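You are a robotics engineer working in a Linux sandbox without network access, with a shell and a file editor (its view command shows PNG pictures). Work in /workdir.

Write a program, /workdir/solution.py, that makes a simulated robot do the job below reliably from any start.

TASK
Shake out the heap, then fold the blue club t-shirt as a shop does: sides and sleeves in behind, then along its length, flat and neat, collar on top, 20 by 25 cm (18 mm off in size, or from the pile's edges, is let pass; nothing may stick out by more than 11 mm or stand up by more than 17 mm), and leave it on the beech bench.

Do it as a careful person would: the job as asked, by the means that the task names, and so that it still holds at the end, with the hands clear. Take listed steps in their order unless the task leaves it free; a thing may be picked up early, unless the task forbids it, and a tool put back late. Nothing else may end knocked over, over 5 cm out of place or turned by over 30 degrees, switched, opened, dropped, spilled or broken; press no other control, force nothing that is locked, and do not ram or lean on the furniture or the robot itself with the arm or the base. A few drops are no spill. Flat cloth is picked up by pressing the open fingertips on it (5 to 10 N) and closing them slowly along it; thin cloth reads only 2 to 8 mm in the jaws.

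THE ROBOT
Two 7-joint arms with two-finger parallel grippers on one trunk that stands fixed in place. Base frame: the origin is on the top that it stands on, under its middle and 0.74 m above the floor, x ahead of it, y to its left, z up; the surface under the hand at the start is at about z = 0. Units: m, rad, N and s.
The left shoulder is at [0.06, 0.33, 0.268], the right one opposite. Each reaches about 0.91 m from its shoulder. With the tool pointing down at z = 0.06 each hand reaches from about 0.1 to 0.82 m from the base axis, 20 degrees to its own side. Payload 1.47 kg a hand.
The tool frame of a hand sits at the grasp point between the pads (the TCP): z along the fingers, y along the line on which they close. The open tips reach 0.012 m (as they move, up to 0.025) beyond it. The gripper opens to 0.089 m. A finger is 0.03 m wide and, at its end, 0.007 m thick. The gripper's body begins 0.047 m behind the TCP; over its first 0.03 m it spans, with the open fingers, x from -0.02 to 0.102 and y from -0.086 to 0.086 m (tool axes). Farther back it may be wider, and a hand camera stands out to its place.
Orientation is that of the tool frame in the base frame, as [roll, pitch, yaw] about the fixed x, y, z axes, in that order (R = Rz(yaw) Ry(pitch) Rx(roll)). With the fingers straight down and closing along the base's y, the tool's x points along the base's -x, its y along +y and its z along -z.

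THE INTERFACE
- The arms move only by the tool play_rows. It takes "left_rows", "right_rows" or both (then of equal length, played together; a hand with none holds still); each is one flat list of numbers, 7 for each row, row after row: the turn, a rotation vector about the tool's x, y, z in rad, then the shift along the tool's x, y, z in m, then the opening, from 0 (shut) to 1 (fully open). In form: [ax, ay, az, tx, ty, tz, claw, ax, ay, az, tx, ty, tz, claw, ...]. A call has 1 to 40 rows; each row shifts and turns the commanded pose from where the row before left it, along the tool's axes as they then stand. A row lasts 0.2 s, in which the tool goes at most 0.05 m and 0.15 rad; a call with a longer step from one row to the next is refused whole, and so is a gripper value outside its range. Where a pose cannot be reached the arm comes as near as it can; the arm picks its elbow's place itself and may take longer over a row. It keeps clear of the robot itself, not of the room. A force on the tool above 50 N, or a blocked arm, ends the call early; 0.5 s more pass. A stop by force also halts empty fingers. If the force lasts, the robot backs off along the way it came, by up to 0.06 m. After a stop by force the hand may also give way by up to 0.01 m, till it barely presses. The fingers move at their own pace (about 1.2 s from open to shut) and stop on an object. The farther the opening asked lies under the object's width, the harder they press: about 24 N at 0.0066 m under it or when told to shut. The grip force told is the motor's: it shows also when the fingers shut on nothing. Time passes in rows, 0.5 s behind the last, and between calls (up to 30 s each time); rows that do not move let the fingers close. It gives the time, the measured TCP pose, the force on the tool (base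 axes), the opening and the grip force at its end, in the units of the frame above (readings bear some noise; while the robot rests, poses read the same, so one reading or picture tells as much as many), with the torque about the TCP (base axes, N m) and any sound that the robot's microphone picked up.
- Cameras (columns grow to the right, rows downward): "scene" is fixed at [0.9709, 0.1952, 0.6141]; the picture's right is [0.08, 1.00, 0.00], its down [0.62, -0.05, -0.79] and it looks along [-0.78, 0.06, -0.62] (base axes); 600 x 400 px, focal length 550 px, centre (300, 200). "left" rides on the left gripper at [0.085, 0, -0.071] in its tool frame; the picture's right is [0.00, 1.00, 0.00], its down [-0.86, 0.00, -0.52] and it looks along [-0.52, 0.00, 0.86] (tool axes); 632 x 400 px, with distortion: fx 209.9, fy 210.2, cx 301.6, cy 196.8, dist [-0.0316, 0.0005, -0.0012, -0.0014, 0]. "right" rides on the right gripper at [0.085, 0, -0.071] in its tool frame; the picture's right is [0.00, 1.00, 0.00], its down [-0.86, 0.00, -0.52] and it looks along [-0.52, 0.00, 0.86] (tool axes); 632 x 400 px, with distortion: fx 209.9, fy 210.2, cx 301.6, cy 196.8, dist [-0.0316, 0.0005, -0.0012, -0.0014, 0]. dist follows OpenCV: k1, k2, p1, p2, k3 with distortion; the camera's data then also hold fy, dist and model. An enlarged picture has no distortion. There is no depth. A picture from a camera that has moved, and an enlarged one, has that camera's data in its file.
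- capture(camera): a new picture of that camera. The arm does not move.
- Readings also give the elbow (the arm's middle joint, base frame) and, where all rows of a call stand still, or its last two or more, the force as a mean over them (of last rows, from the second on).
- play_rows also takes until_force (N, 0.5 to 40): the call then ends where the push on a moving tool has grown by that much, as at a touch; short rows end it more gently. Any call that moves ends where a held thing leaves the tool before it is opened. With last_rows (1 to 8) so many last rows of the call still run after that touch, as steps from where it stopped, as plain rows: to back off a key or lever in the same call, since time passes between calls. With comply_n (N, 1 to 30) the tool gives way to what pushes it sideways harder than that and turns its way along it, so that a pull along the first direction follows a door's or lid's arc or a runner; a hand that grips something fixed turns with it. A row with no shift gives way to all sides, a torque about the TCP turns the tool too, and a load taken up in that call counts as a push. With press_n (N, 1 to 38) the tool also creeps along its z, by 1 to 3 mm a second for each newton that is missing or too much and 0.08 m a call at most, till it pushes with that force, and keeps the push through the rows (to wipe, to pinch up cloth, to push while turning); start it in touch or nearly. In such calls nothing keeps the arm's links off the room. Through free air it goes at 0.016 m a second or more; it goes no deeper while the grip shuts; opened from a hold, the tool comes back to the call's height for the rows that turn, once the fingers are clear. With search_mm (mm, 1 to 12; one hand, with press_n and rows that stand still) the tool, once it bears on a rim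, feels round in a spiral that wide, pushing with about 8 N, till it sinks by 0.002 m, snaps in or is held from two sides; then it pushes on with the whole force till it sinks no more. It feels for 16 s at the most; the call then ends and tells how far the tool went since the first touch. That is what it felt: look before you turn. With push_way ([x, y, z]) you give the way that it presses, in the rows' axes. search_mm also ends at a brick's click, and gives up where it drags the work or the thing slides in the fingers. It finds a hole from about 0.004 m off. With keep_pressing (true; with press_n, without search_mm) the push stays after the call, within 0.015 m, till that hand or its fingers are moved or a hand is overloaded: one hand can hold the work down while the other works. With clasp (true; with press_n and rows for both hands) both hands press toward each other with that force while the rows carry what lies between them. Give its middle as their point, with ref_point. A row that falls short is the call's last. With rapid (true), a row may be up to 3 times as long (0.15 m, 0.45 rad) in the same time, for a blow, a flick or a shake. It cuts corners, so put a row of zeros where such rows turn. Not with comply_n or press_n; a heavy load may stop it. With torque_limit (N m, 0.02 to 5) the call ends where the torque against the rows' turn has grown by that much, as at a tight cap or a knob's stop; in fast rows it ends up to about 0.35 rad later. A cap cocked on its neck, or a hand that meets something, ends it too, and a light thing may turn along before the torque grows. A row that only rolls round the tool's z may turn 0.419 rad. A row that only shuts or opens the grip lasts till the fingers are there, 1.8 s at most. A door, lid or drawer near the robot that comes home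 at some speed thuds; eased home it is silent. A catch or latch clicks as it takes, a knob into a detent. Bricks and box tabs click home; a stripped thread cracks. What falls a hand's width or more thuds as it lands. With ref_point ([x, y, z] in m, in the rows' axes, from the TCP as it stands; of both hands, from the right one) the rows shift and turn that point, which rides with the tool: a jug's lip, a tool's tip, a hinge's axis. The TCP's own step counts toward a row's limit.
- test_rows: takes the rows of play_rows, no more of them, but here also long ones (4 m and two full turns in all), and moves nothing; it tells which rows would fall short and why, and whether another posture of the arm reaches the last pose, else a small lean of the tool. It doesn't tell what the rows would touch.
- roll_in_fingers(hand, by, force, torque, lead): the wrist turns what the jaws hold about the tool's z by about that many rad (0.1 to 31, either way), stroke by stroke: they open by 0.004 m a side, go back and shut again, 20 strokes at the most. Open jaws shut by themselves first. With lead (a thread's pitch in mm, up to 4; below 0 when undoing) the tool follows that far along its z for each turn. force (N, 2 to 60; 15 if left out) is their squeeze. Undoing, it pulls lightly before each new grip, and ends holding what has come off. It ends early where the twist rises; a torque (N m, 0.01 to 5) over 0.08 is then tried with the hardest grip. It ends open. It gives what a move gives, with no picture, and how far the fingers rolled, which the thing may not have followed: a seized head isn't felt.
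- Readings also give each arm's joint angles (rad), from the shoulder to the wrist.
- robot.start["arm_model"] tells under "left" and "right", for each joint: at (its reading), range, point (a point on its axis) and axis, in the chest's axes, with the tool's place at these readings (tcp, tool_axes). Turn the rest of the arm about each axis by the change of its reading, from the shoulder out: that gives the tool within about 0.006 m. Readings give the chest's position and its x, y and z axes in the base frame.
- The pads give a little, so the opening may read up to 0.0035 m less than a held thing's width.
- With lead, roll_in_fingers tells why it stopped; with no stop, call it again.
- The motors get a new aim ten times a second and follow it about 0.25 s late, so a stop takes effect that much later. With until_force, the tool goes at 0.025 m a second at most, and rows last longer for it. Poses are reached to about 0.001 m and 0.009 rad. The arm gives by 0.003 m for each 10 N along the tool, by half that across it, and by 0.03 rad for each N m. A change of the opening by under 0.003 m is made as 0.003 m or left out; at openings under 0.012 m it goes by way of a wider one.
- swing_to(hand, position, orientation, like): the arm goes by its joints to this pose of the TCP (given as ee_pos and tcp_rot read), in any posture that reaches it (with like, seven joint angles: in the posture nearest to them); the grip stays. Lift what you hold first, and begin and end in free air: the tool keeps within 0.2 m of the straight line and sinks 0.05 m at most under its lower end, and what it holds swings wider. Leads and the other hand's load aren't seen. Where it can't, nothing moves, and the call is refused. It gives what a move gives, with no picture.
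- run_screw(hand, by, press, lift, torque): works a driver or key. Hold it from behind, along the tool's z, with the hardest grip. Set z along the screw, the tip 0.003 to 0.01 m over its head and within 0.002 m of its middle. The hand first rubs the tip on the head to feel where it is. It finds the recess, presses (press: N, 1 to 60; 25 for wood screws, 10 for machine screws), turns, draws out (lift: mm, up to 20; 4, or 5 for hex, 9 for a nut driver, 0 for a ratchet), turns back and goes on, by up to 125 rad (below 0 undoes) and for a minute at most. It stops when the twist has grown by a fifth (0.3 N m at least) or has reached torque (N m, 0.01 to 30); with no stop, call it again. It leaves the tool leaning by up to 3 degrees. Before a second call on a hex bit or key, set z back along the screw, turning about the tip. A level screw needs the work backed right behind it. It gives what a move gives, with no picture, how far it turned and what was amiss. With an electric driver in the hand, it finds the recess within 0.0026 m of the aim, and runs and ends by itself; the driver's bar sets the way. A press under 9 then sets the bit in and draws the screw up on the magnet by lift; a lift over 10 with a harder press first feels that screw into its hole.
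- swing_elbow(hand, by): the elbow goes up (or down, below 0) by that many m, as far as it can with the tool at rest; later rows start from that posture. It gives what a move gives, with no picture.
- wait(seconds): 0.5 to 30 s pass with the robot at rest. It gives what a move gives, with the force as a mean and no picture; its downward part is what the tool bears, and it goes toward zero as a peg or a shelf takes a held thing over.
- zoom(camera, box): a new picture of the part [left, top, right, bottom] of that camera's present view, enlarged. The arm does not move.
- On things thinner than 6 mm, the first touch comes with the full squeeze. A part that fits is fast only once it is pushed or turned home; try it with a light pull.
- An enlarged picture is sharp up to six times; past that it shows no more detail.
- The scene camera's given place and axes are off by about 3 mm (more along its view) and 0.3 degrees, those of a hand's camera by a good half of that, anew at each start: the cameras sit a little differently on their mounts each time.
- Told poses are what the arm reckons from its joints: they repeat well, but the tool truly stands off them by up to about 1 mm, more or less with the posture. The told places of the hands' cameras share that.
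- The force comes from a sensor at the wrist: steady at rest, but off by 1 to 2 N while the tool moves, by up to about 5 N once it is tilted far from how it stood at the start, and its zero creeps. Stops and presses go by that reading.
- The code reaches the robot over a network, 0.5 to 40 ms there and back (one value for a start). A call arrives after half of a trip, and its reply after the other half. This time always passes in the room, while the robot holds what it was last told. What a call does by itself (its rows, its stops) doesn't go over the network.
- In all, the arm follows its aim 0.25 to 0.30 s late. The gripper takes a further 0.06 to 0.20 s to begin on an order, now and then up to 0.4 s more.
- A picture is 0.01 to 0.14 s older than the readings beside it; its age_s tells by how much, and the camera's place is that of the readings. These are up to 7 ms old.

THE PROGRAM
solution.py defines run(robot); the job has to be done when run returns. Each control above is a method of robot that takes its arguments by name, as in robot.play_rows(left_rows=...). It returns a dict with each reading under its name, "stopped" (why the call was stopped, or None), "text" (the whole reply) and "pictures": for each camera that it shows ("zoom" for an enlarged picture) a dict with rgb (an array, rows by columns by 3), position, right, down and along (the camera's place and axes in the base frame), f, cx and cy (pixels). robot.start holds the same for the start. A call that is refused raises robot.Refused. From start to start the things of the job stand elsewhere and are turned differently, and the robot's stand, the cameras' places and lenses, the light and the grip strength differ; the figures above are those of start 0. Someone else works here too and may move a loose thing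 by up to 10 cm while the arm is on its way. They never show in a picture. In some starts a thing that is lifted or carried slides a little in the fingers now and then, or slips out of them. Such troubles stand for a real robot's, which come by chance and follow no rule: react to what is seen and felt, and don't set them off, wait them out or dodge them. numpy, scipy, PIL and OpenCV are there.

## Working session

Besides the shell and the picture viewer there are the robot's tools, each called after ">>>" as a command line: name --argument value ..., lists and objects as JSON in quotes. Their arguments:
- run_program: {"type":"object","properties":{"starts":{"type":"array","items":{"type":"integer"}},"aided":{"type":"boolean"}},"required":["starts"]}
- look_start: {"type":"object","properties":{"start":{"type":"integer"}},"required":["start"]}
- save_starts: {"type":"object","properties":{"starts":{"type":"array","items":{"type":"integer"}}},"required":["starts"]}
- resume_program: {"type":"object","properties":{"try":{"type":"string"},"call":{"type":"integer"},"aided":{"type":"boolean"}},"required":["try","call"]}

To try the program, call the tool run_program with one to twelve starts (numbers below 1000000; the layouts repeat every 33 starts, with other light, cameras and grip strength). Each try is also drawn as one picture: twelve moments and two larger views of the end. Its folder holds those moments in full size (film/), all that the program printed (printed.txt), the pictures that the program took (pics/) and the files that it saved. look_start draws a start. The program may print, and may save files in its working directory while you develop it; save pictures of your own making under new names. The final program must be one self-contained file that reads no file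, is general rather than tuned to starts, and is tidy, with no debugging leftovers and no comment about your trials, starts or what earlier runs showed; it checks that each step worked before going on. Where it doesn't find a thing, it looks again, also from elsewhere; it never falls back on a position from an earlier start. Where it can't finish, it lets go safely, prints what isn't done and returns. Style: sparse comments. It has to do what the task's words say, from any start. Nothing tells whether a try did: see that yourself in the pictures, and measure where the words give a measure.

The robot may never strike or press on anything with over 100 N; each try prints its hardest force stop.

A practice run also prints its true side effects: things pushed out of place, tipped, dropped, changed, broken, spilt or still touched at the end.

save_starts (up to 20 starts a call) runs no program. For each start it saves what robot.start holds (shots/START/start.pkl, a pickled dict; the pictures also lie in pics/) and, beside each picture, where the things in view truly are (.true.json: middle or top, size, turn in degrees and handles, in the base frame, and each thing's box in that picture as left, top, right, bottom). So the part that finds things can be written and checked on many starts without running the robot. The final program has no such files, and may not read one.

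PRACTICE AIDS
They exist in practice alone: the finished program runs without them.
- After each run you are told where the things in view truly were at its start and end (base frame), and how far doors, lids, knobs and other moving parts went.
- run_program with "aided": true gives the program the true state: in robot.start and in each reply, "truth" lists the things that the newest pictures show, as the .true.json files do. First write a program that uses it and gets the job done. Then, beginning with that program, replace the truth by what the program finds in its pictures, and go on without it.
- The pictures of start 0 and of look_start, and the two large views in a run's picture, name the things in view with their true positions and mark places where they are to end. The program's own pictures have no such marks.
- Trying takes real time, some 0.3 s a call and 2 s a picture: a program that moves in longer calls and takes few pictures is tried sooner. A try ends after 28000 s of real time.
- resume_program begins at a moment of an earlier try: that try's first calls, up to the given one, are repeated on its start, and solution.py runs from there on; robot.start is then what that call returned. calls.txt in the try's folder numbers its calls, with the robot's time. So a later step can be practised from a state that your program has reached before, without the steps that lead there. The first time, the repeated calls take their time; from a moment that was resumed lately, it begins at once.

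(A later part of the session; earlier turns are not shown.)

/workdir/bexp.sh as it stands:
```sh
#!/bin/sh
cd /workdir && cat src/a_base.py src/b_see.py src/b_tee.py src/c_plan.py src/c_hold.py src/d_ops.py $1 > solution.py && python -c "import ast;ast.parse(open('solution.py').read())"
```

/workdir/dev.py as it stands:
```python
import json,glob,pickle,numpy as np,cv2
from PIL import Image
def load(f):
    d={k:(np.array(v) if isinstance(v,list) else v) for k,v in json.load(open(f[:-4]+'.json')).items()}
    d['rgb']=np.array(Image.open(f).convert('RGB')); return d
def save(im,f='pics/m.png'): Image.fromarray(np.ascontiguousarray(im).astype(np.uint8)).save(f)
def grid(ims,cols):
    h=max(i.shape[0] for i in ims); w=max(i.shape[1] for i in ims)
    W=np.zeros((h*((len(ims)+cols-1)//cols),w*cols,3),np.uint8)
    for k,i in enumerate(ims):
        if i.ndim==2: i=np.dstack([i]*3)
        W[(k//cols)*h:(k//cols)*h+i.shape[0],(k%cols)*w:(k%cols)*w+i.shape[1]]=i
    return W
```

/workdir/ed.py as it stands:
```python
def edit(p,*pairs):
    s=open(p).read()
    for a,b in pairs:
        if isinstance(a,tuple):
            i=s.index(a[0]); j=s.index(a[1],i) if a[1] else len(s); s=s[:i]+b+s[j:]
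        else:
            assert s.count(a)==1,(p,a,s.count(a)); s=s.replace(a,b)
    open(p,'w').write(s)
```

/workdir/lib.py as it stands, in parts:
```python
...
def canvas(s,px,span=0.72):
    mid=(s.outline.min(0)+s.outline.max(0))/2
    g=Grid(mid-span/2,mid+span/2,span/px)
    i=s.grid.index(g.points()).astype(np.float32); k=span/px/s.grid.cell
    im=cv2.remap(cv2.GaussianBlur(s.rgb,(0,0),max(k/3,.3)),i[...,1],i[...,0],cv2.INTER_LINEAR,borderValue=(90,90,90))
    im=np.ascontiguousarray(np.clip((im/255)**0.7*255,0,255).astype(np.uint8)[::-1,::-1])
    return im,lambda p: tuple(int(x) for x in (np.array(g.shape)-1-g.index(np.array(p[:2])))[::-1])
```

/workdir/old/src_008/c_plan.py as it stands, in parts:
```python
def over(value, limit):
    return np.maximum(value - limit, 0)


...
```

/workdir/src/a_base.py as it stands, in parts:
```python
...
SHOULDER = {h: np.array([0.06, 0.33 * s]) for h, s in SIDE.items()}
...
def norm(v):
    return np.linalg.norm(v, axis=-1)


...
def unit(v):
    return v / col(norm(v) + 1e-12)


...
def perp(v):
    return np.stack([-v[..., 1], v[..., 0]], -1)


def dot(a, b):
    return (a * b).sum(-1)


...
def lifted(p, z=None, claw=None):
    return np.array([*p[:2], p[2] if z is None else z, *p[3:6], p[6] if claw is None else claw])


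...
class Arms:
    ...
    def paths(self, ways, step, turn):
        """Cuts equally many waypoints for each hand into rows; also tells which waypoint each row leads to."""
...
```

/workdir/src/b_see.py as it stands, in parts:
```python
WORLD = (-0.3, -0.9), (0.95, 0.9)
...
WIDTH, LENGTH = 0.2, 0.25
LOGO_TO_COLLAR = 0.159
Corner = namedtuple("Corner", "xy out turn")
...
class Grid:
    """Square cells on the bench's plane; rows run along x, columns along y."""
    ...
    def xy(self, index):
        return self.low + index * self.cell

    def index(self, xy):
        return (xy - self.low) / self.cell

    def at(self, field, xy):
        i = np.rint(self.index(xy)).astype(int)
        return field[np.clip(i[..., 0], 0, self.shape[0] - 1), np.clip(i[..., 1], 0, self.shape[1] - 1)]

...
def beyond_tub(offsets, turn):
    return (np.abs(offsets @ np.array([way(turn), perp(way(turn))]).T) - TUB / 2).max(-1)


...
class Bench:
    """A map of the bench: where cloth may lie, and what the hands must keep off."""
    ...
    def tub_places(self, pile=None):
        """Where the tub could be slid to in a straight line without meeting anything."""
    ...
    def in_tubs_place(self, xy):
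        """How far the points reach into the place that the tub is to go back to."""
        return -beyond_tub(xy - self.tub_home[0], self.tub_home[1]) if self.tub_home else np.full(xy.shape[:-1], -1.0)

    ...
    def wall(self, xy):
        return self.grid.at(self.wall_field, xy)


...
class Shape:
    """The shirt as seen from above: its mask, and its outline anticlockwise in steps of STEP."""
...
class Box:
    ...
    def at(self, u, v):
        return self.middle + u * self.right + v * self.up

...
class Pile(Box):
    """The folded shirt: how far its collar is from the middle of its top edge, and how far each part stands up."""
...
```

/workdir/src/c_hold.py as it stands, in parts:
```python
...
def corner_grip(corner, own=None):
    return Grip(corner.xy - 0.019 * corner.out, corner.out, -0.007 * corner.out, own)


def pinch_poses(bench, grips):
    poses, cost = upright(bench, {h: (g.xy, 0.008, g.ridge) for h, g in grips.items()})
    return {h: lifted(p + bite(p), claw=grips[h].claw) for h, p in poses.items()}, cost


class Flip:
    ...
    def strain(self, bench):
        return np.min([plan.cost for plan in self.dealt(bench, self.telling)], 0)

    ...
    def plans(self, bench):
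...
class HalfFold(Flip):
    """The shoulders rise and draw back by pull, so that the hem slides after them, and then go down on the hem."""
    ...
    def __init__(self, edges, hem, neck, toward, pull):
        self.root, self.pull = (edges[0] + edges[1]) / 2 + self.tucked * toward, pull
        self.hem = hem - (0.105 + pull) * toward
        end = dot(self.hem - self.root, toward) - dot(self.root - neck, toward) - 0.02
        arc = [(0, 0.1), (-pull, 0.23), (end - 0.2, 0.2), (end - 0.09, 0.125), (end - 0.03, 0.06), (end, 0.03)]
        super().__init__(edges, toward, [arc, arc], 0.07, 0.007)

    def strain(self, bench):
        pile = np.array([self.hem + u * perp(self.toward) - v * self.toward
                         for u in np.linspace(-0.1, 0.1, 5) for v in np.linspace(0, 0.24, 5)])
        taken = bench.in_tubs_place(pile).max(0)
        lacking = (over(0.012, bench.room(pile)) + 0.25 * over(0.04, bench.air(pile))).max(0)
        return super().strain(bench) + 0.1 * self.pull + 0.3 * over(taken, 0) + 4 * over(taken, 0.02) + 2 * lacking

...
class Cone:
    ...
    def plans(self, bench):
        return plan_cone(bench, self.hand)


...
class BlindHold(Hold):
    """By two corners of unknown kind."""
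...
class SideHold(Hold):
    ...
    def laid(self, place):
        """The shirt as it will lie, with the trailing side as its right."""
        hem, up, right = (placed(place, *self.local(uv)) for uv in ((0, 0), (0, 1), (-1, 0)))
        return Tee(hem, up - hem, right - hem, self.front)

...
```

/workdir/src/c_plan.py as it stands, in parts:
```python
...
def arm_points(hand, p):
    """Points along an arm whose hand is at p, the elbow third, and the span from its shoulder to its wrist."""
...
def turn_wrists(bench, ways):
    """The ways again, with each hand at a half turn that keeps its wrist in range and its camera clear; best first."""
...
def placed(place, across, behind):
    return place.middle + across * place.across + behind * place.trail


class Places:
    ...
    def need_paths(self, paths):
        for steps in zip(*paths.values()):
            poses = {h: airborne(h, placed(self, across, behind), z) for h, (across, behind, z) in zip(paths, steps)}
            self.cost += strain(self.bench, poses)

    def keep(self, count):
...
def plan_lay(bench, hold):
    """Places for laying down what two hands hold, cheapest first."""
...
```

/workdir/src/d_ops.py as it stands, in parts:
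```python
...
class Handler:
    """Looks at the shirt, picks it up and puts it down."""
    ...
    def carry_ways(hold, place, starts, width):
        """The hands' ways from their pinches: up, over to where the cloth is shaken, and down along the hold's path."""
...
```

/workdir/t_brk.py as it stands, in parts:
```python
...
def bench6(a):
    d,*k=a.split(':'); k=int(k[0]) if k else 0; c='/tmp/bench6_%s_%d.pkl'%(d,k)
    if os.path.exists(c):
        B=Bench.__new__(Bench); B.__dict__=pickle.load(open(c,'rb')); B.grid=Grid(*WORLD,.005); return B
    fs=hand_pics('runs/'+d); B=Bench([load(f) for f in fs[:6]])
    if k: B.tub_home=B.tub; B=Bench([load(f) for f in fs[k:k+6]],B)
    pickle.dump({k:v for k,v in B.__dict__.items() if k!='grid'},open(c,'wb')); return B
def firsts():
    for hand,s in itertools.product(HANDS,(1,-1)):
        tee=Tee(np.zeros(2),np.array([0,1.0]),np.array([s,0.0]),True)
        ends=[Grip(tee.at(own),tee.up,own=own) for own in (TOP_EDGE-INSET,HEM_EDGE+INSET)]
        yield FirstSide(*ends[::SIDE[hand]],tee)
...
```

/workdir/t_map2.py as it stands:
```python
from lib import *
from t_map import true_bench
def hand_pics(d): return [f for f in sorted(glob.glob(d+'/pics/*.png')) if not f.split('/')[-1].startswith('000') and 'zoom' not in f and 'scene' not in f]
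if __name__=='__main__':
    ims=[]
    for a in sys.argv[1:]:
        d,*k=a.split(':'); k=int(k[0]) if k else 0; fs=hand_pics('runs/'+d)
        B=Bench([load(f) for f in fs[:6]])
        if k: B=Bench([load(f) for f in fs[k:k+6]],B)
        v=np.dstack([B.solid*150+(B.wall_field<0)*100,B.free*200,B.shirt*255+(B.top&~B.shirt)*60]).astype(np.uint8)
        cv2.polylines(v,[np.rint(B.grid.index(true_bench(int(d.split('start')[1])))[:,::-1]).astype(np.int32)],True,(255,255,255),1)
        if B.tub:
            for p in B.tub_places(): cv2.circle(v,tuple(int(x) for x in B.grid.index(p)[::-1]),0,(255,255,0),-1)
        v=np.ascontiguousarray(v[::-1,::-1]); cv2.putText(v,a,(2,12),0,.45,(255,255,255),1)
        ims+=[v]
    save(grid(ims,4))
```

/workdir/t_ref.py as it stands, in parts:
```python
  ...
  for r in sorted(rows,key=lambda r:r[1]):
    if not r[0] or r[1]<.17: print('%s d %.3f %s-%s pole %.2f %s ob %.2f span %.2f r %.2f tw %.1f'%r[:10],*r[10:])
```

View /workdir/pics/ends.png

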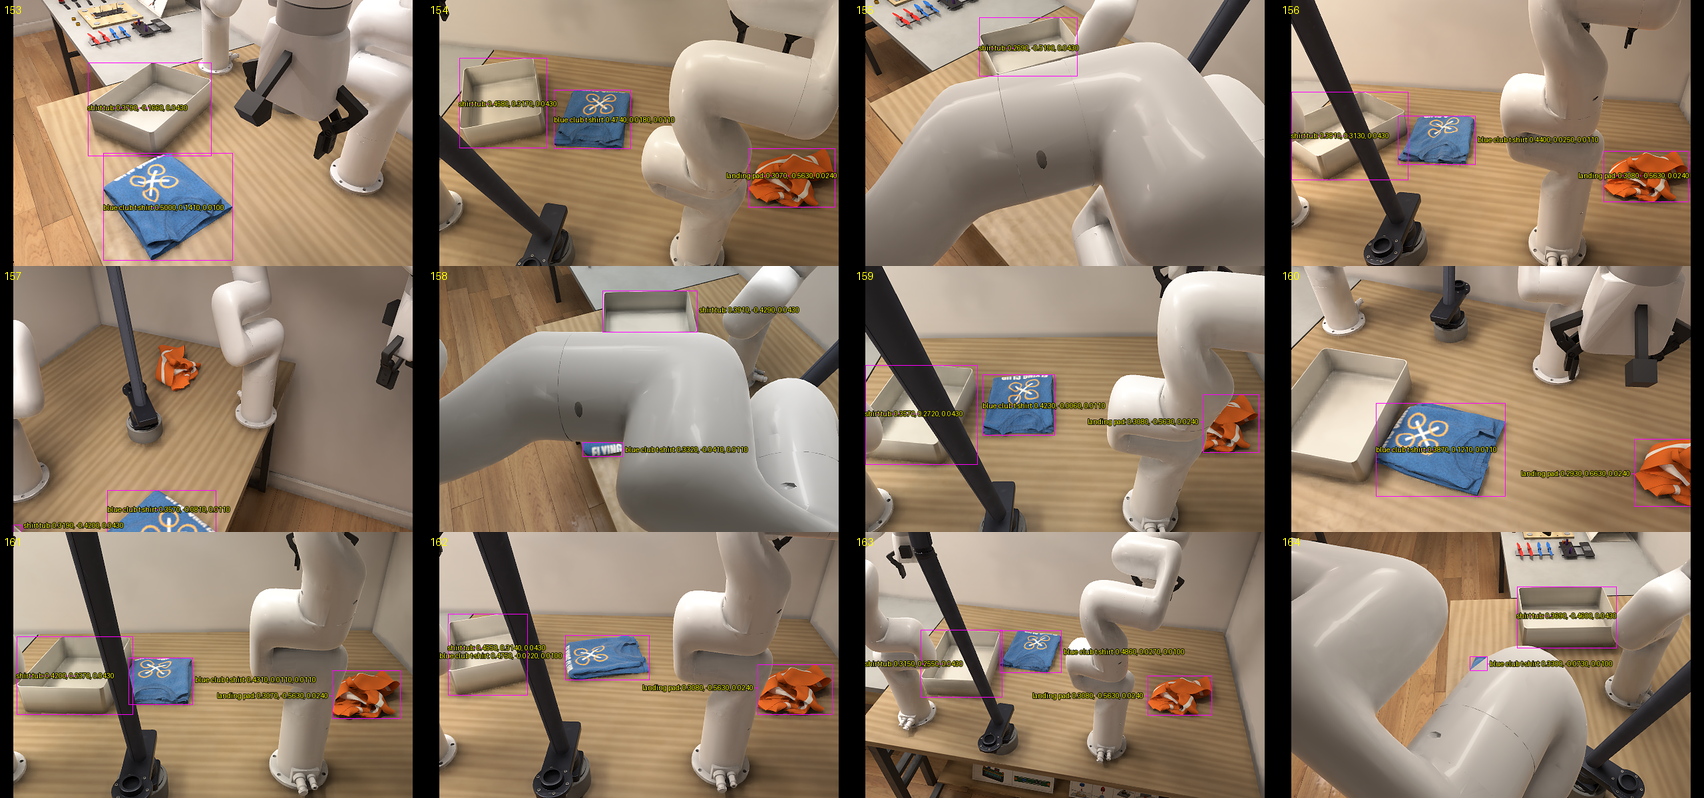

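View /workdir/pics/m.png

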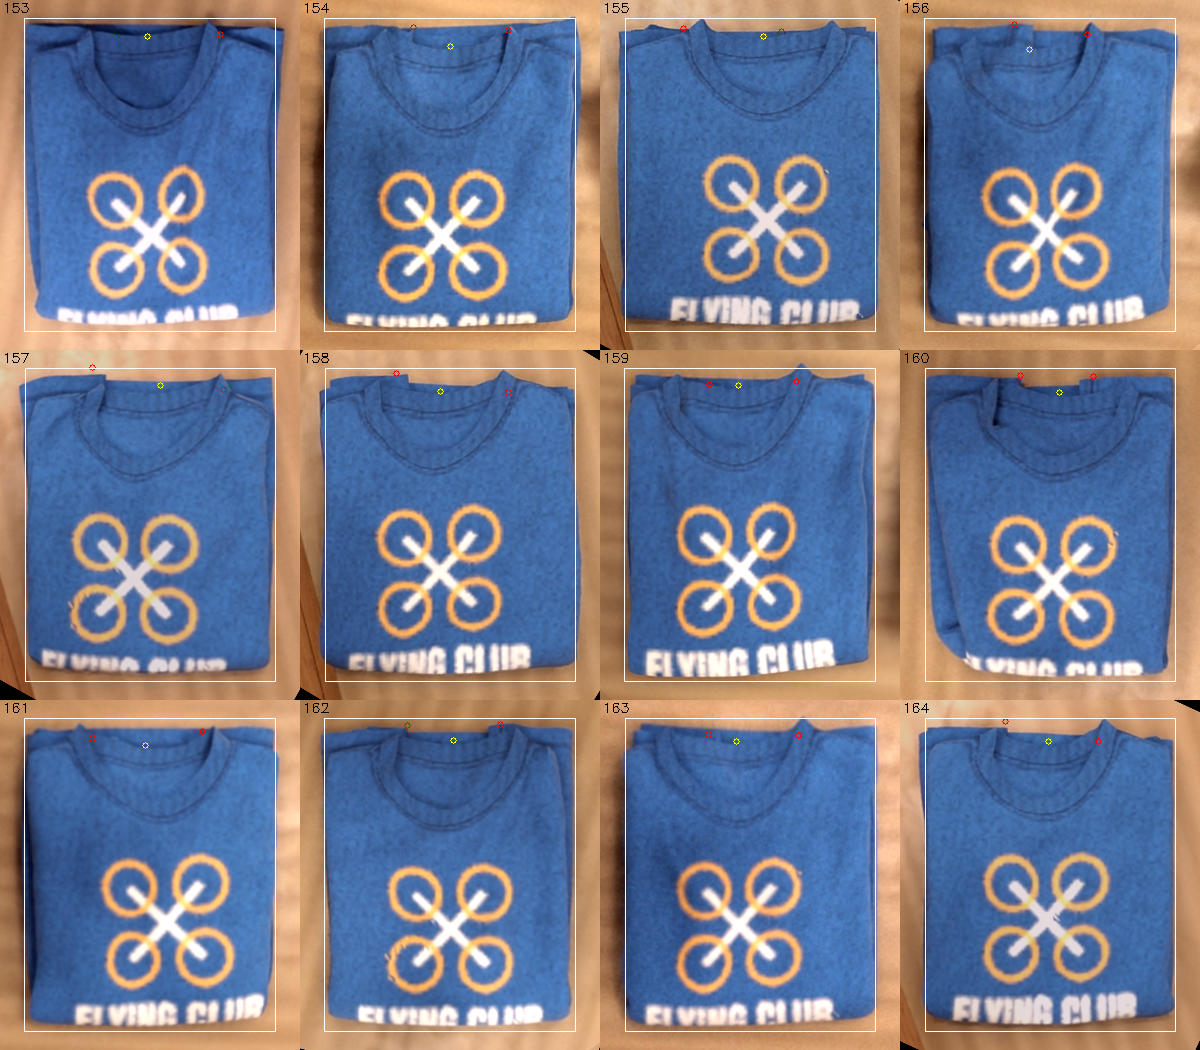

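```bash
cd /workdir && cat > t_tub2.py <<'E'
from t_brk import *
D={156:((.384,.267,150),(.381,.313,150),(.331,.007)),161:((.427,.195,174),(.42,.237,176),(.322,.014)),163:((.324,.215,-174),(.315,.255,-173),(.373,.018)),159:((.354,.263,174),(.357,.272,172),(.309,-.014))}
for s,(a,e,neck) in D.items():
    fs=sorted(glob.glob(f'runs/032_start{s}/pics/*.png'),key=lambda f:int(f.split('/')[-1].split('_')[0]))
    i=max(k for k,f in enumerate(fs) if 'zoom' in f)
    S=Shape(load(fs[i-3]),[load(fs[i-2]),load(fs[i])],.012); b=Pile(S,unit(np.array(neck)-S.middle))
    P=np.array([b.at(u*b.size[0],v*b.size[1]) for u in np.linspace(-.5,.5,21) for v in np.linspace(-.5,.5,21)])
    print(s,'into home %.3f'%(-beyond_tub(P-a[:2],np.radians(a[2])).min()),'gap at end %.3f'%beyond_tub(P-e[:2],np.radians(e[2])).min(),'pics after',len(fs)-i-1)
    B0=Bench([load(f) for f in hand_pics(f'runs/032_start{s}')[:6]]); print('   home seen',B0.tub[0].round(3),np.degrees(B0.tub[1]).round()); B0.tub_home=B0.tub
    rest=fs[i+1:]
    for k in (0,8,16):
        if len(rest)>=k+6:
            B=Bench([load(f) for f in rest[k:k+6]],B0); g=B.tub_places(b); j=norm(g-B0.tub[0]).argmin() if len(g) else None
            print('   tub',B.tub[0].round(3),np.degrees(B.tub[1]).round(),'best goal',None if j is None else (g[j].round(3),norm(g[j]-B0.tub[0]).round(3)))
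E
python t_tub2.py
```

```text
156 into home 0.027 gap at end 0.008 pics after 14
   home seen [0.38  0.268] 150.0
   tub [0.336 0.34 ] 150.0 best goal (array([0.38, 0.31]), np.float64(0.042))
   tub [0.376 0.312] 150.0 best goal (array([0.38, 0.31]), np.float64(0.042))
161 into home 0.041 gap at end 0.003 pics after 14
   home seen [0.424 0.196] 174.0
   tub [0.296 0.38 ] 176.0 best goal (array([0.42, 0.24]), np.float64(0.044))
   tub [0.42 0.24] 176.0 best goal (array([0.42, 0.24]), np.float64(0.044))
163 into home 0.026 gap at end 0.015 pics after 14
   home seen [0.324 0.22 ] 6.0
   tub [0.284 0.368] 8.0 best goal (array([0.32, 0.25]), np.float64(0.03))
   tub [0.312 0.256] 8.0 best goal (array([0.32, 0.25]), np.float64(0.03))
159 into home -0.036 gap at end 0.039 pics after 0
   home seen [0.356 0.264] 174.0
```

```bash
cd /workdir && cat > t_block.py <<'E'
from t_brk import *
from mock import Mock
d='runs/032_start153'; key=lambda f:int(f.split('/')[-1].split('_')[0])
fs=sorted(glob.glob(d+'/pics/*.png'),key=key); hp=[f for f in fs if key(f) and 'zoom' not in f and 'scene' not in f]
B=Bench([load(f) for f in hp[:6]]); B.tub_home=B.tub; B=Bench([load(f) for f in hp[8:14]],B); print(B.tub)
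print('wall x:',[ (y,min([x for x in np.arange(-.3,.2,.01) if B.wall(np.array([x,y]))>0],default=None)) for y in (0,.2,.33,.5)])
ims=[]
for lo,hi in ((461,465),(835,839)):
    pics=[load(f) for f in fs if lo-1<=key(f)<=hi+1]; names=[f.split('/')[-1] for f in fs if lo-1<=key(f)<=hi+1]; print(names)
    tiles=[p for p,n in zip(pics,names) if 'zoom' in n]; whole=pics[[('zoom' in n) for n in names].index(True)-1]
    S=Shape(whole,tiles); im,P=canvas(S,400); ims.append(im); print('corners',[c.xy.round(2).tolist() for c in S.corners])
    seen=set()
    for a,b in itertools.permutations(S.corners,2):
        h=BlindHold(corner_grip(a),corner_grip(b)); starts,c=pinch_poses(B,h.grips)
        if not(.25<h.span<.55) or c>.1: continue
        for pl in h.plans(B)[:2]:
            W=Handler.carry_ways(h,pl,starts,h.span); w=np.array(W['left']); e=arm_points('left',w)[0][:,2]; low=lifted(w[4],w[4][2]-.09)
            print(a.xy.round(2),b.xy.round(2),'cost %.2f %.2f'%(c,pl.cost),'left shake at',w[4].round(2),'elbow x',e[:,0].round(3),'low',arm_points('left',low)[0][2].round(3),'span %.2f'%arm_points('left',low)[1],len(turn_wrists(B,W)))
save(grid(ims,2))
E
python t_block.py 2>&1 | cut -c1-260 | head -70
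```

```text
[array([ 0.264, -0.224]), np.float64(0.4886921905584123)]
wall x: [(0, np.float64(-0.22999999999999993)), (0.2, np.float64(-0.3)), (0.33, np.float64(-0.3)), (0.5, np.float64(-0.3))]
[]
Traceback (most recent call last):
  File "/workdir/t_block.py", line 10, in <module>
    tiles=[p for p,n in zip(pics,names) if 'zoom' in n]; whole=pics[[('zoom' in n) for n in names].index(True)-1]
                                                                    ~~~~~~~~~~~~~~~~~~~~~~~~~~~~~~~~~~~~^^^^^^
ValueError: True is not in list
```

```bash
cd /workdir && python - <<'E'
s=open('t_block.py').read()
s=s.replace("""    pics=[load(f) for f in fs if lo-1<=key(f)<=hi+1]; names=[f.split('/')[-1] for f in fs if lo-1<=key(f)<=hi+1]; print(names)
""","""    calls=[int(l.split()[0]) for l in open(d+'/calls.txt') if l.split()[-1] in ('capture','zoom')]; own=[f for f in fs if key(f)]; assert len(calls)==len(own),(len(calls),len(own))
    names=[f for f,c in zip(own,calls) if lo<=c<=hi]; pics=[load(f) for f in names]; print([n.split('/')[-1] for n in names])
""")
open('t_block.py','w').write(s)
E
timeout 200 python t_block.py 2>&1 | cut -c1-260 | head -70
```

```text
[array([ 0.264, -0.224]), np.float64(0.4886921905584123)]
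wall x: [(0, np.float64(-0.22999999999999993)), (0.2, np.float64(-0.3)), (0.33, np.float64(-0.3)), (0.5, np.float64(-0.3))]
['508_left.png', '509_zoom.png', '510_zoom.png', '511_zoom.png', '512_zoom.png']
corners [[0.1, 0.1], [0.14, 0.06], [0.26, 0.03], [0.5, 0.22], [0.44, 0.48]]
[0.1 0.1] [0.5  0.22] cost 0.05 0.00 left shake at [ 0.57  0.3   0.45 -5.7   0.08 -0.    0.  ] elbow x [ 0.059  0.043 -0.004  0.005  0.16   0.224  0.205  0.131  0.13 ] low [0.126 0.326 0.559] span 0.54 4
[0.1 0.1] [0.5  0.22] cost 0.05 0.00 left shake at [ 0.45  0.35  0.45 -5.28  0.    0.    0.  ] elbow x [ 0.059  0.043 -0.006  0.009  0.058  0.002 -0.029  0.24   0.273] low [0.03  0.329 0.564] span 0.48 4
[0.14 0.06] [0.5  0.22] cost 0.03 0.00 left shake at [ 0.57  0.29  0.45 -5.04  0.07 -0.01  0.  ] elbow x [0.064 0.034 0.001 0.01  0.165 0.226 0.208 0.127 0.126] low [0.127 0.325 0.558] span 0.55 2
[0.14 0.06] [0.5  0.22] cost 0.03 0.01 left shake at [ 0.44  0.44  0.45 -4.41  0.    0.    0.  ] elbow x [ 0.064  0.034 -0.003  0.014  0.068  0.018 -0.023  0.243  0.276] low [0.038 0.323 0.565] span 0.49 2
[0.26 0.03] [0.5  0.22] cost 0.03 0.03 left shake at [ 0.56  0.24  0.5  -4.34  0.22 -0.04  0.  ] elbow x [0.091 0.013 0.035 0.052 0.136 0.221 0.229 0.102 0.105] low [0.092 0.324 0.564] span 0.54 4
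[0.26 0.03] [0.5  0.22] cost 0.03 0.03 left shake at [ 0.62  0.17  0.5  -4.66  0.4  -0.12  0.  ] elbow x [0.091 0.013 0.033 0.119 0.156 0.232 0.231 0.188 0.188] low [0.121 0.312 0.559] span 0.54 4
[0.5  0.22] [0.1 0.1] cost 0.00 0.00 left shake at [ 0.57  0.3   0.45 -0.17  0.08 -0.    0.  ] elbow x [0.182 0.094 0.14  0.163 0.16  0.224 0.205 0.131 0.13 ] low [0.126 0.326 0.559] span 0.54 4
[0.5  0.22] [0.1 0.1] cost 0.00 0.00 left shake at [0.45 0.35 0.45 0.25 0.   0.   0.  ] elbow x [ 0.182  0.09   0.091  0.077  0.058  0.002 -0.029  0.24   0.273] low [0.03  0.329 0.564] span 0.48 4
[0.5  0.22] [0.14 0.06] cost 0.00 0.00 left shake at [ 0.57  0.29  0.45 -0.28  0.07 -0.01  0.  ] elbow x [0.182 0.092 0.142 0.167 0.165 0.226 0.208 0.127 0.126] low [0.127 0.325 0.558] span 0.55 2
[0.5  0.22] [0.14 0.06] cost 0.00 0.01 left shake at [0.44 0.44 0.45 0.35 0.   0.   0.  ] elbow x [ 0.182  0.087  0.089  0.079  0.068  0.018 -0.023  0.243  0.276] low [0.038 0.323 0.565] span 0.49 2
[0.5  0.22] [0.26 0.03] cost 0.00 0.03 left shake at [ 0.56  0.24  0.5  -0.5   0.22 -0.04  0.  ] elbow x [0.182 0.086 0.136 0.135 0.136 0.221 0.229 0.102 0.105] low [0.092 0.324 0.564] span 0.54 4
[0.5  0.22] [0.26 0.03] cost 0.00 0.03 left shake at [ 0.62  0.17  0.5  -0.82  0.4  -0.12  0.  ] elbow x [0.182 0.09  0.143 0.149 0.156 0.232 0.231 0.188 0.188] low [0.121 0.312 0.559] span 0.54 4
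[0.44 0.48] [0.1 0.1] cost 0.00 0.00 left shake at [0.56 0.39 0.39 1.32 0.   0.   0.  ] elbow x [0.15  0.062 0.089 0.12  0.153 0.246 0.187 0.126 0.12 ] low [0.134 0.339 0.557] span 0.52 4
[0.44 0.48] [0.1 0.1] cost 0.00 0.00 left shake at [0.58 0.35 0.39 1.01 0.   0.   0.  ] elbow x [0.15  0.062 0.091 0.129 0.172 0.24  0.195 0.156 0.155] low [0.151 0.334 0.552] span 0.54 4
[0.44 0.48] [0.14 0.06] cost 0.00 0.00 left shake at [ 0.63  0.32  0.39  0.82  0.1  -0.    0.  ] elbow x [0.15  0.064 0.113 0.169 0.198 0.247 0.24  0.198 0.196] low [0.177 0.329 0.542] span 0.55 2
[0.44 0.48] [0.14 0.06] cost 0.00 0.00 left shake at [0.56 0.4  0.39 1.23 0.   0.   0.  ] elbow x [0.15  0.062 0.087 0.118 0.152 0.245 0.186 0.128 0.122] low [0.134 0.34  0.556] span 0.52 2
[0.44 0.48] [0.26 0.03] cost 0.00 0.00 left shake at [ 0.23  0.14  0.41  2.69 -0.2   0.22  0.  ] elbow x [ 0.15   0.042 -0.009 -0.006  0.017 -0.014 -0.011  0.072  0.084] low [0.002 0.393 0.554] span 0.42 2
[0.44 0.48] [0.26 0.03] cost 0.00 0.00 left shake at [ 0.61  0.31  0.41  0.6   0.08 -0.    0.  ] elbow x [0.15  0.06  0.109 0.159 0.188 0.237 0.226 0.179 0.178] low [0.163 0.326 0.548] span 0.55 4
[0.44 0.48] [0.5  0.22] cost 0.01 0.02 left shake at [ 0.56  0.16  0.5  -0.16  0.27 -0.09  0.  ] elbow x [0.15  0.04  0.129 0.14  0.14  0.216 0.223 0.13  0.13 ] low [0.1   0.316 0.563] span 0.54 4
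[0.44 0.48] [0.5  0.22] cost 0.01 0.03 left shake at [ 0.58  0.15  0.5  -0.26  0.3  -0.11  0.  ] elbow x [0.15  0.041 0.135 0.138 0.148 0.216 0.225 0.156 0.157] low [0.108 0.313 0.562] span 0.54 4
['894_left.png', '895_zoom.png', '896_zoom.png', '897_zoom.png', '898_zoom.png']
corners [[0.14, 0.14], [0.36, -0.04], [0.57, 0.22], [0.39, 0.45], [0.14, 0.18]]
[ 0.36 -0.04] [0.14 0.14] cost 0.03 0.02 left shake at [ 0.3   0.27  0.5   1.39 -0.33  0.08  0.  ] elbow x [ 0.151  0.092  0.085  0.034  0.048  0.067 -0.012  0.147  0.188] low [0.001 0.344 0.56 ] span 0.50 4
[ 0.36 -0.04] [0.14 0.14] cost 0.03 0.03 left shake at [ 0.57  0.16  0.5   0.03  0.28 -0.09  0.  ] elbow x [0.151 0.097 0.133 0.139 0.143 0.22  0.227 0.137 0.137] low [0.103 0.316 0.563] span 0.54 4
[0.57 0.22] [0.14 0.14] cost 0.00 0.00 left shake at [ 0.55  0.31  0.44  0.11  0.01 -0.    0.  ] elbow x [0.222 0.152 0.175 0.17  0.165 0.223 0.188 0.123 0.123] low [0.13  0.327 0.558] span 0.54 2
[0.57 0.22] [0.14 0.14] cost 0.00 0.01 left shake at [0.46 0.37 0.44 0.53 0.   0.   0.  ] elbow x [ 0.222  0.15   0.135  0.101  0.062  0.006 -0.024  0.241  0.274] low [0.035 0.328 0.565] span 0.48 4
[0.57 0.22] [ 0.36 -0.04] cost 0.02 0.02 left shake at [ 0.55  0.25  0.49 -0.58  0.16 -0.03  0.  ] elbow x [0.222 0.144 0.147 0.144 0.134 0.216 0.212 0.096 0.102] low [0.093 0.324 0.564] span 0.54 4
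[0.57 0.22] [ 0.36 -0.04] cost 0.02 0.02 left shake at [ 0.52  0.28  0.49 -0.47  0.08 -0.01  0.  ] elbow x [0.222 0.143 0.144 0.135 0.13  0.207 0.182 0.077 0.096] low [0.085 0.327 0.565] span 0.54 4
[0.57 0.22] [0.14 0.18] cost 0.00 0.00 left shake at [ 0.55  0.31  0.44  0.17  0.01 -0.    0.  ] elbow x [0.222 0.148 0.175 0.172 0.166 0.225 0.189 0.122 0.122] low [0.131 0.327 0.557] span 0.55 4
[0.57 0.22] [0.14 0.18] cost 0.00 0.00 left shake at [0.45 0.35 0.44 0.59 0.   0.   0.  ] elbow x [ 0.222  0.145  0.135  0.101  0.059  0.001 -0.028  0.241  0.274] low [0.032 0.329 0.565] span 0.48 4
[0.39 0.45] [0.14 0.14] cost 0.00 0.01 left shake at [ 0.57  0.29  0.46  1.41  0.11 -0.01  0.  ] elbow x [0.116 0.004 0.079 0.133 0.155 0.222 0.21  0.124 0.124] low [0.118 0.325 0.56 ] span 0.54 4
[0.39 0.45] [0.14 0.14] cost 0.00 0.01 left shake at [ 0.54  0.27  0.46  1.41  0.03 -0.    0.  ] elbow x [0.116 0.003 0.065 0.109 0.149 0.216 0.182 0.098 0.104] low [0.11  0.324 0.562] span 0.54 2
[0.39 0.45] [ 0.36 -0.04] cost 0.03 0.00 left shake at [ 0.23  0.14  0.41  2.81 -0.2   0.22  0.  ] elbow x [ 0.116 -0.008 -0.011 -0.004  0.017 -0.014 -0.011  0.072  0.084] low [0.003 0.393 0.554] span 0.42 2
[0.39 0.45] [ 0.36 -0.04] cost 0.03 0.00 left shake at [0.57 0.34 0.41 0.82 0.   0.   0.  ] elbow x [0.116 0.01  0.071 0.122 0.174 0.233 0.196 0.15  0.149] low [0.149 0.332 0.552] span 0.54 4
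[0.39 0.45] [0.14 0.18] cost 0.01 0.01 left shake at [ 0.56  0.28  0.47  1.46  0.13 -0.01  0.  ] elbow x [ 0.116 -0.001  0.081  0.138  0.152  0.224  0.215  0.118  0.118] low [0.113 0.325 0.561] span 0.54 4
[0.39 0.45] [0.14 0.18] cost 0.01 0.02 left shake at [ 0.53  0.31  0.47  1.56  0.05 -0.    0.  ] elbow x [ 0.116 -0.002  0.068  0.112  0.147  0.22   0.185  0.085  0.097] low [0.104 0.328 0.563] span 0.54 2
[0.14 0.18] [ 0.36 -0.04] cost 0.10 0.03 left shake at [ 0.3   0.28  0.5   2.46 -0.35  0.07  0.  ] elbow x [ 0.05   0.013  0.032  0.038  0.048  0.068 -0.013  0.144  0.186] low [0.001 0.343 0.56 ] span 0.50 2
[0.14 0.18] [ 0.36 -0.04] cost 0.10 0.03 left shake at [ 0.57  0.2   0.5   1.2   0.27 -0.07  0.  ] elbow x [0.05  0.009 0.033 0.111 0.142 0.225 0.229 0.125 0.124] low [0.1   0.32  0.563] span 0.54 2
```

```bash
cd /workdir && grep -h "   play" runs/030_*/log.txt | grep rapid | python -c "
import sys,re
rows=[]
for l in sys.stdin:
    for m in re.finditer(r' ([lr]) (\[[^\]]*\]) (\S+) (\[[^\]]*\]) (\[[^\]]*\]) (-?[\d.]+)',l):
        rows.append((float(m[6]),m[1],m[2],m[5]))
rows.sort(); print(len(rows)); [print(r) for r in rows[:14]]
"; grep -l "blocked" runs/0[23]*/log.txt runs/032*/printed.txt
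```

```text
442
(-0.07, 'r', '[0.208, -0.082, 0.431]', '[-0.2, -0.6, 0.7, 1.7, 0.3, 2.1, 0.6]')
(-0.06, 'r', '[0.231, -0.076, 0.431]', '[-0.2, -0.6, 0.7, 1.7, 0.3, 2.0, 0.5]')
(-0.05, 'l', '[0.203, 0.161, 0.431]', '[-0.2, -0.6, 0.7, 1.7, 0.2, 2.2, 0.2]')
(-0.05, 'r', '[0.218, -0.099, 0.419]', '[-0.1, -0.6, 0.7, 1.7, 0.3, 2.0, 2.4]')
(-0.05, 'r', '[0.226, -0.1, 0.417]', '[-0.1, -0.5, 0.6, 1.8, 0.3, 2.0, 2.4]')
(-0.04, 'l', '[0.164, 0.05, 0.452]', '[0.2, -0.5, 0.6, 1.6, 0.2, 2.0, 0.0]')
(-0.04, 'l', '[0.169, 0.043, 0.448]', '[0.2, -0.5, 0.6, 1.6, 0.2, 2.0, 0.0]')
(-0.04, 'l', '[0.199, 0.162, 0.431]', '[-0.1, -0.5, 0.7, 1.7, 0.1, 2.2, 0.3]')
(-0.04, 'r', '[0.206, -0.112, 0.431]', '[0.0, -0.5, 0.6, 1.7, 0.2, 2.1, 0.5]')
(-0.04, 'r', '[0.207, -0.112, 0.431]', '[0.0, -0.5, 0.6, 1.7, 0.2, 2.1, 0.5]')
(-0.04, 'r', '[0.207, -0.112, 0.432]', '[0.1, -0.5, 0.6, 1.7, 0.2, 2.1, 0.5]')
(-0.03, 'l', '[0.201, 0.134, 0.41]', '[0.3, -0.5, 0.5, 1.8, 0.1, 2.1, 0.7]')
(-0.03, 'l', '[0.235, 0.122, 0.403]', '[0.3, -0.5, 0.4, 1.8, 0.1, 2.0, 0.7]')
(-0.03, 'l', '[0.281, 0.068, 0.391]', '[0.3, -0.5, 0.4, 1.9, 0.2, 1.7, 1.5]')
runs/024_start19/log.txt
runs/025_start40/log.txt
runs/025_start46/log.txt
runs/026_start66/log.txt
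runs/026_start75/log.txt
runs/032_start153/printed.txt
```

```bash
cd /workdir && python - <<'E'
import re,glob
pat=r' ([lr]) (\[[^\]]*\]) (\S+) (\[[^\]]*\]) (\[[^\]]*\]) (-?[\d.]+)'
for f in sorted(glob.glob('runs/030_*/log.txt'))+['runs/026_start66/log.txt','runs/026_start75/log.txt']:
    L=[l for l in open(f) if '   play' in l or '  try' in l]; kind=''
    for i,l in enumerate(L):
        if '  try' in l: kind=l.split()[2]; continue
        for m in re.finditer(pat,l):
            if 'rapid' in l and float(m[6])<=-.04 and '030' in f and i+1<len(L) and 'until' not in L[i+1] or 'blocked' in l and m[1]==('l' if 'left hand' in l else 'r'):
                seq=[(x[2],eval(x[5])[2],x[6]) for k in L[i-2:i+2] for x in re.finditer(pat,k) if x[1]==m[1]]
                print(f[5:17],int(f[14:].split('/')[0])%33,kind,m[1],seq,l[l.index('stopped'):][:90].strip() if 'blocked' in l else '')
E
grep -h "   elbow" runs/030_*/log.txt | cut -c1-220 | head -5
```

```text
030_start100 1 first r [('[0.618, -0.31, 0.003]', 0.0, '0.26'), ('[0.209, -0.112, 0.429]', 0.6, '-0.04'), ('[0.207, -0.112, 0.431]', 0.6, '-0.04'), ('[0.185, 0.083, 0.011]', 0.9, '0.19')] 
030_start100 1 first r [('[0.521, -0.322, 0.002]', -0.2, '0.2'), ('[0.205, -0.112, 0.427]', 0.6, '-0.04'), ('[0.207, -0.112, 0.432]', 0.6, '-0.04'), ('[0.188, 0.084, 0.01]', 0.9, '0.18')] 
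030_start100 1 first r [('[0.522, -0.323, 0.002]', -0.1, '0.2'), ('[0.208, -0.111, 0.428]', 0.6, '-0.04'), ('[0.206, -0.112, 0.431]', 0.6, '-0.04'), ('[0.186, 0.082, 0.011]', 0.9, '0.19')] 
030_start104 5 first r [('[0.56, -0.27, 0.003]', 0.0, '0.23'), ('[0.23, -0.075, 0.427]', 0.7, '-0.06'), ('[0.231, -0.076, 0.431]', 0.7, '-0.06'), ('[0.232, 0.122, 0.011]', 2.1, '-0.02')] 
030_start114 15 side r [('[0.226, -0.1, 0.417]', 0.6, '-0.05'), ('[0.21, -0.101, 0.417]', 0.6, '-0.06'), ('[0.218, -0.099, 0.419]', 0.7, '-0.05'), ('[0.219, 0.09, 0.015]', 0.6, '0.15')] 
030_start119 20 first l [('[0.57, 0.302, 0.002]', 0.0, '0.23'), ('[0.205, 0.16, 0.429]', 0.7, '-0.05'), ('[0.203, 0.161, 0.431]', 0.7, '-0.05'), ('[0.164, -0.03, 0.01]', 1.8, '-0.05')] 
030_start119 20 first l [('[0.576, 0.291, 0.002]', 0.0, '0.24'), ('[0.2, 0.16, 0.429]', 0.6, '-0.04'), ('[0.199, 0.162, 0.431]', 0.7, '-0.04'), ('[0.159, -0.031, 0.01]', 1.9, '-0.02')] 
030_start128 29 side l [('[0.169, 0.043, 0.448]', 0.6, '-0.04'), ('[0.157, 0.056, 0.448]', 0.6, '-0.06'), ('[0.164, 0.05, 0.452]', 0.6, '-0.04'), ('[0.318, 0.188, 0.014]', 0.5, '0.09')] 
030_start128 29 first r [('[0.578, -0.257, 0.002]', 0.0, '0.24'), ('[0.209, -0.081, 0.428]', 0.7, '-0.07'), ('[0.208, -0.082, 0.431]', 0.7, '-0.07'), ('[0.228, 0.113, 0.01]', 2.1, '-0.03')] 
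026_start66/ 0 side l [('[0.173, 0.224, 0.397]', 0.6, '-0.09'), ('[0.179, 0.22, 0.397]', 0.7, '-0.06'), ('[0.107, 0.137, 0.381]', 0.6, '-0.12'), ('[0.106, 0.137, 0.456]', 0.8, '-0.08')] stopped in row 7 (left hand): the arm was blocked (upper arm on something outside); the co
026_start75/ 9 side l [('[0.195, 0.164, 0.454]', 0.6, '-0.05'), ('[0.204, 0.157, 0.457]', 0.6, '-0.03'), ('[0.025, -0.053, 0.419]', 0.9, '-0.12')] stopped in row 10 (left hand): the arm was blocked (upper arm on something outside); the c
026_start75/ 9 side l [('[0.181, 0.196, 0.45]', 0.5, '-0.05'), ('[0.187, 0.191, 0.452]', 0.6, '-0.02'), ('[0.056, 0.033, 0.423]', 0.7, '-0.12')] stopped in row 7 (left hand): the arm was blocked (upper arm on something outside); the co
```

```bash
cd /workdir && cat > t_back.py <<'E'
from t_brk import *
d='runs/032_start153'; hp=hand_pics(d); hp=sorted(hp,key=lambda f:int(f.split('/')[-1].split('_')[0]))
c='/tmp/b153.pkl'
if not os.path.exists(c):
    B=Bench([load(f) for f in hp[:6]]); B.tub_home=B.tub; B=Bench([load(f) for f in hp[8:14]],B); pickle.dump({k:v for k,v in B.__dict__.items() if k!='grid'},open(c,'wb'))
B=Bench.__new__(Bench); B.__dict__=pickle.load(open(c,'rb')); B.grid=Grid(*WORLD,.005)
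for a,b in (((.44,.48),(.26,.03)),((.39,.45),(.36,-.04))):
    a,b=np.array(a),np.array(b); m=np.array([.3,.22])
    h=BlindHold(corner_grip(Corner(a,unit(a-m),1)),corner_grip(Corner(b,unit(b-m),1))); starts,c=pinch_poses(B,h.grips)
    for pl in h.plans(B)[:3]:
        W=Handler.carry_ways(h,pl,starts,h.span); print('%.3f'%pl.cost,{k:np.array(w)[4:,:3].round(2).tolist() for k,w in W.items() if k=='left'})
for a in sys.argv[1:]:
    B=bench6(a); out=[]
    for hold in firsts():
        pl=plan_lay(B,hold)[0]; tee=hold.laid(pl); P=hold.paths(hold.span)
        high=min(placed(pl,ac,be)[0] for p in P.values() for ac,be,z in p if z>.25)
        l,n,r=(tee.at((u,.475)) for u in (-.08,0,.08)); H=min((HalfFold([l,r],tee.hem,n,-tee.up,p) for p in HalfFold.PULLS),key=lambda f:f.strain(B))
        pile=np.array([H.hem+u*perp(H.toward)-v*H.toward for u in np.linspace(-.1,.1,21) for v in np.linspace(0,.24,21)])
        out.append((pl.cost,'%s%d %.3f x%.2f tub%.3f'%(hold.site[0][0],hold.site[1],pl.cost,high,max(B.in_tubs_place(pile).max(),-.099))))
    print(a[4:],int(a[9:].split(':')[0])%33,' | '.join(t for _,t in sorted(out)[:3]),flush=True)
E
L="030_start99:8 030_start108:8 030_start119:8 030_start112:8 030_start100 030_start104 030_start128:8 032_start156:8 032_start161:8 032_start163:8 030_start101:8 030_start124:8"; echo $L > /tmp/L; timeout 400 python t_back.py $L
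```

```text
0.004 {'left': [[0.61, 0.3, 0.41], [0.77, 0.12, 0.37], [0.65, 0.26, 0.22], [0.51, 0.41, 0.04], [0.48, 0.44, 0.01]]}
0.004 {'left': [[0.57, 0.33, 0.41], [0.76, 0.17, 0.37], [0.62, 0.29, 0.22], [0.47, 0.43, 0.04], [0.44, 0.46, 0.01]]}
0.004 {'left': [[0.56, 0.38, 0.41], [0.78, 0.28, 0.37], [0.62, 0.35, 0.22], [0.43, 0.44, 0.04], [0.39, 0.45, 0.01]]}
0.004 {'left': [[0.23, 0.14, 0.41], [0.31, 0.37, 0.37], [0.25, 0.2, 0.22], [0.19, 0.01, 0.04], [0.17, -0.03, 0.01]]}
0.004 {'left': [[0.57, 0.34, 0.41], [0.76, 0.18, 0.37], [0.62, 0.3, 0.22], [0.47, 0.43, 0.04], [0.44, 0.46, 0.01]]}
0.004 {'left': [[0.56, 0.38, 0.41], [0.78, 0.28, 0.37], [0.61, 0.36, 0.22], [0.43, 0.44, 0.04], [0.39, 0.46, 0.01]]}
start99:8 0 r-1 0.068 x0.06 tub-0.012 | r1 0.074 x0.65 tub-0.013 | l-1 0.220 x0.06 tub-0.062
start108:8 9 r1 0.074 x0.65 tub-0.029 | r-1 0.085 x0.06 tub-0.028 | l-1 0.120 x0.05 tub-0.023
start119:8 20 r1 0.027 x0.23 tub-0.002 | r-1 0.053 x0.10 tub-0.040 | l1 0.129 x0.20 tub-0.066
start112:8 13 r1 0.024 x0.24 tub0.020 | r-1 0.058 x0.08 tub-0.017 | l1 0.116 x0.18 tub-0.045
start100 1 l1 0.052 x0.22 tub-0.099 | l-1 0.067 x0.15 tub-0.099 | r-1 0.083 x0.07 tub-0.099
start104 5 l1 0.006 x0.24 tub-0.099 | r1 0.033 x0.24 tub-0.099 | l-1 0.045 x0.10 tub-0.099
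start128:8 29 r1 0.023 x0.24 tub-0.034 | l1 0.032 x0.20 tub0.019 | r-1 0.048 x0.08 tub-0.003
start156:8 24 l1 0.006 x0.21 tub0.011 | l-1 0.049 x0.10 tub-0.003 | r1 0.065 x0.21 tub-0.041
start161:8 29 l1 0.023 x0.21 tub0.025 | r1 0.025 x0.21 tub-0.026 | r-1 0.048 x0.08 tub-0.006
start163:8 31 l1 0.009 x0.21 tub0.007 | r1 0.025 x0.21 tub-0.060 | l-1 0.045 x0.10 tub-0.022
start101:8 2 l-1 0.217 x-0.04 tub-0.099 | l1 0.335 x0.39 tub-0.011 | r-1 0.400 x0.01 tub-0.099
start124:8 25 l-1 0.231 x-0.04 tub-0.078 | l1 0.336 x0.42 tub-0.016 | r-1 0.378 x0.01 tub-0.033
```

```bash
cd /workdir && python - <<'E'
from ed import edit
edit('src/c_hold.py',
('- dot(self.root - neck, toward) - 0.02\n','- dot(self.root - neck, toward) - 0.027\n'),
('for u in np.linspace(-0.1, 0.1, 5) for v in np.linspace(0, 0.24, 5)])','for u in np.linspace(-0.1, 0.1, 9) for v in np.linspace(0, 0.24, 9)])'),
('0.3 * over(taken, 0) + 4 * over(taken, 0.02)','0.3 * over(taken, -0.02) + 4 * over(taken, 0)'))
edit('src/b_see.py',('LOGO_TO_COLLAR = 0.159','LOGO_TO_COLLAR = 0.167'))
edit('src/c_plan.py',
('''            self.cost += strain(self.bench, poses)
''','''            cramped = sum(over(0.3, norm(p[..., :2] - SHOULDER[h])) * (p[..., 2] > 0.2) for h, p in poses.items())
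            self.cost += strain(self.bench, poses) + 0.2 * cramped
'''))
E
(timeout 300 python t_back.py 030_start99:8 030_start108:8 030_start119:8 030_start112:8 030_start100 030_start104 > /tmp/o1 &  timeout 300 python t_back.py 030_start128:8 032_start156:8 032_start161:8 032_start163:8 030_start101:8 030_start124:8 032_start160:8 032_start153:8 > /tmp/o2; wait); cat /tmp/o1; tail -8 /tmp/o2
```

```text
0.004 {'left': [[0.61, 0.3, 0.41], [0.77, 0.12, 0.37], [0.65, 0.26, 0.22], [0.51, 0.41, 0.04], [0.48, 0.44, 0.01]]}
0.004 {'left': [[0.57, 0.33, 0.41], [0.76, 0.17, 0.37], [0.62, 0.29, 0.22], [0.47, 0.43, 0.04], [0.44, 0.46, 0.01]]}
0.004 {'left': [[0.56, 0.38, 0.41], [0.78, 0.28, 0.37], [0.62, 0.35, 0.22], [0.43, 0.44, 0.04], [0.39, 0.45, 0.01]]}
0.004 {'left': [[0.57, 0.34, 0.41], [0.76, 0.18, 0.37], [0.62, 0.3, 0.22], [0.47, 0.43, 0.04], [0.44, 0.46, 0.01]]}
0.004 {'left': [[0.56, 0.38, 0.41], [0.78, 0.28, 0.37], [0.61, 0.36, 0.22], [0.43, 0.44, 0.04], [0.39, 0.46, 0.01]]}
0.004 {'left': [[0.54, 0.37, 0.41], [0.73, 0.23, 0.37], [0.59, 0.33, 0.22], [0.42, 0.45, 0.04], [0.39, 0.48, 0.01]]}
start99:8 0 r-1 0.069 x0.06 tub-0.012 | r1 0.073 x0.65 tub-0.013 | l-1 0.287 x0.04 tub-0.065
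start108:8 9 r1 0.070 x0.65 tub-0.029 | r-1 0.083 x0.06 tub-0.028 | l-1 0.182 x0.05 tub-0.023
start119:8 20 r1 0.057 x0.62 tub-0.035 | r-1 0.060 x0.10 tub-0.040 | l1 0.163 x0.20 tub-0.066
start112:8 13 r1 0.062 x0.64 tub-0.029 | r-1 0.065 x0.10 tub-0.017 | l1 0.153 x0.24 tub-0.091
start100 1 l-1 0.073 x0.15 tub-0.099 | l1 0.122 x0.50 tub-0.099 | r-1 0.147 x0.08 tub-0.099
start104 5 l-1 0.052 x0.09 tub-0.099 | l1 0.060 x0.24 tub-0.099 | r1 0.066 x0.24 tub-0.099
start128:8 29 r1 0.063 x0.24 tub-0.034 | l-1 0.064 x0.05 tub-0.006 | l1 0.077 x0.56 tub-0.030
start156:8 24 l-1 0.053 x0.11 tub-0.017 | l1 0.084 x0.21 tub-0.002 | r1 0.093 x0.21 tub-0.074
start161:8 29 l-1 0.063 x0.05 tub-0.009 | r1 0.066 x0.21 tub-0.026 | l1 0.078 x0.53 tub-0.034
start163:8 31 l-1 0.053 x0.11 tub-0.033 | r1 0.066 x0.21 tub-0.060 | l1 0.067 x0.53 tub-0.020
start101:8 2 l-1 0.257 x-0.04 tub-0.099 | l1 0.331 x0.36 tub-0.031 | r-1 0.399 x0.01 tub-0.099
start124:8 25 l-1 0.262 x-0.04 tub-0.078 | l1 0.336 x0.42 tub-0.016 | r-1 0.376 x0.01 tub-0.033
start160:8 28 r1 0.090 x0.63 tub-0.007 | r-1 0.121 x0.21 tub-0.020 | l1 0.168 x0.23 tub-0.017
start153:8 21 r1 0.106 x0.58 tub-0.021 | r-1 0.115 x0.20 tub-0.011 | l-1 0.311 x0.07 tub-0.003
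```

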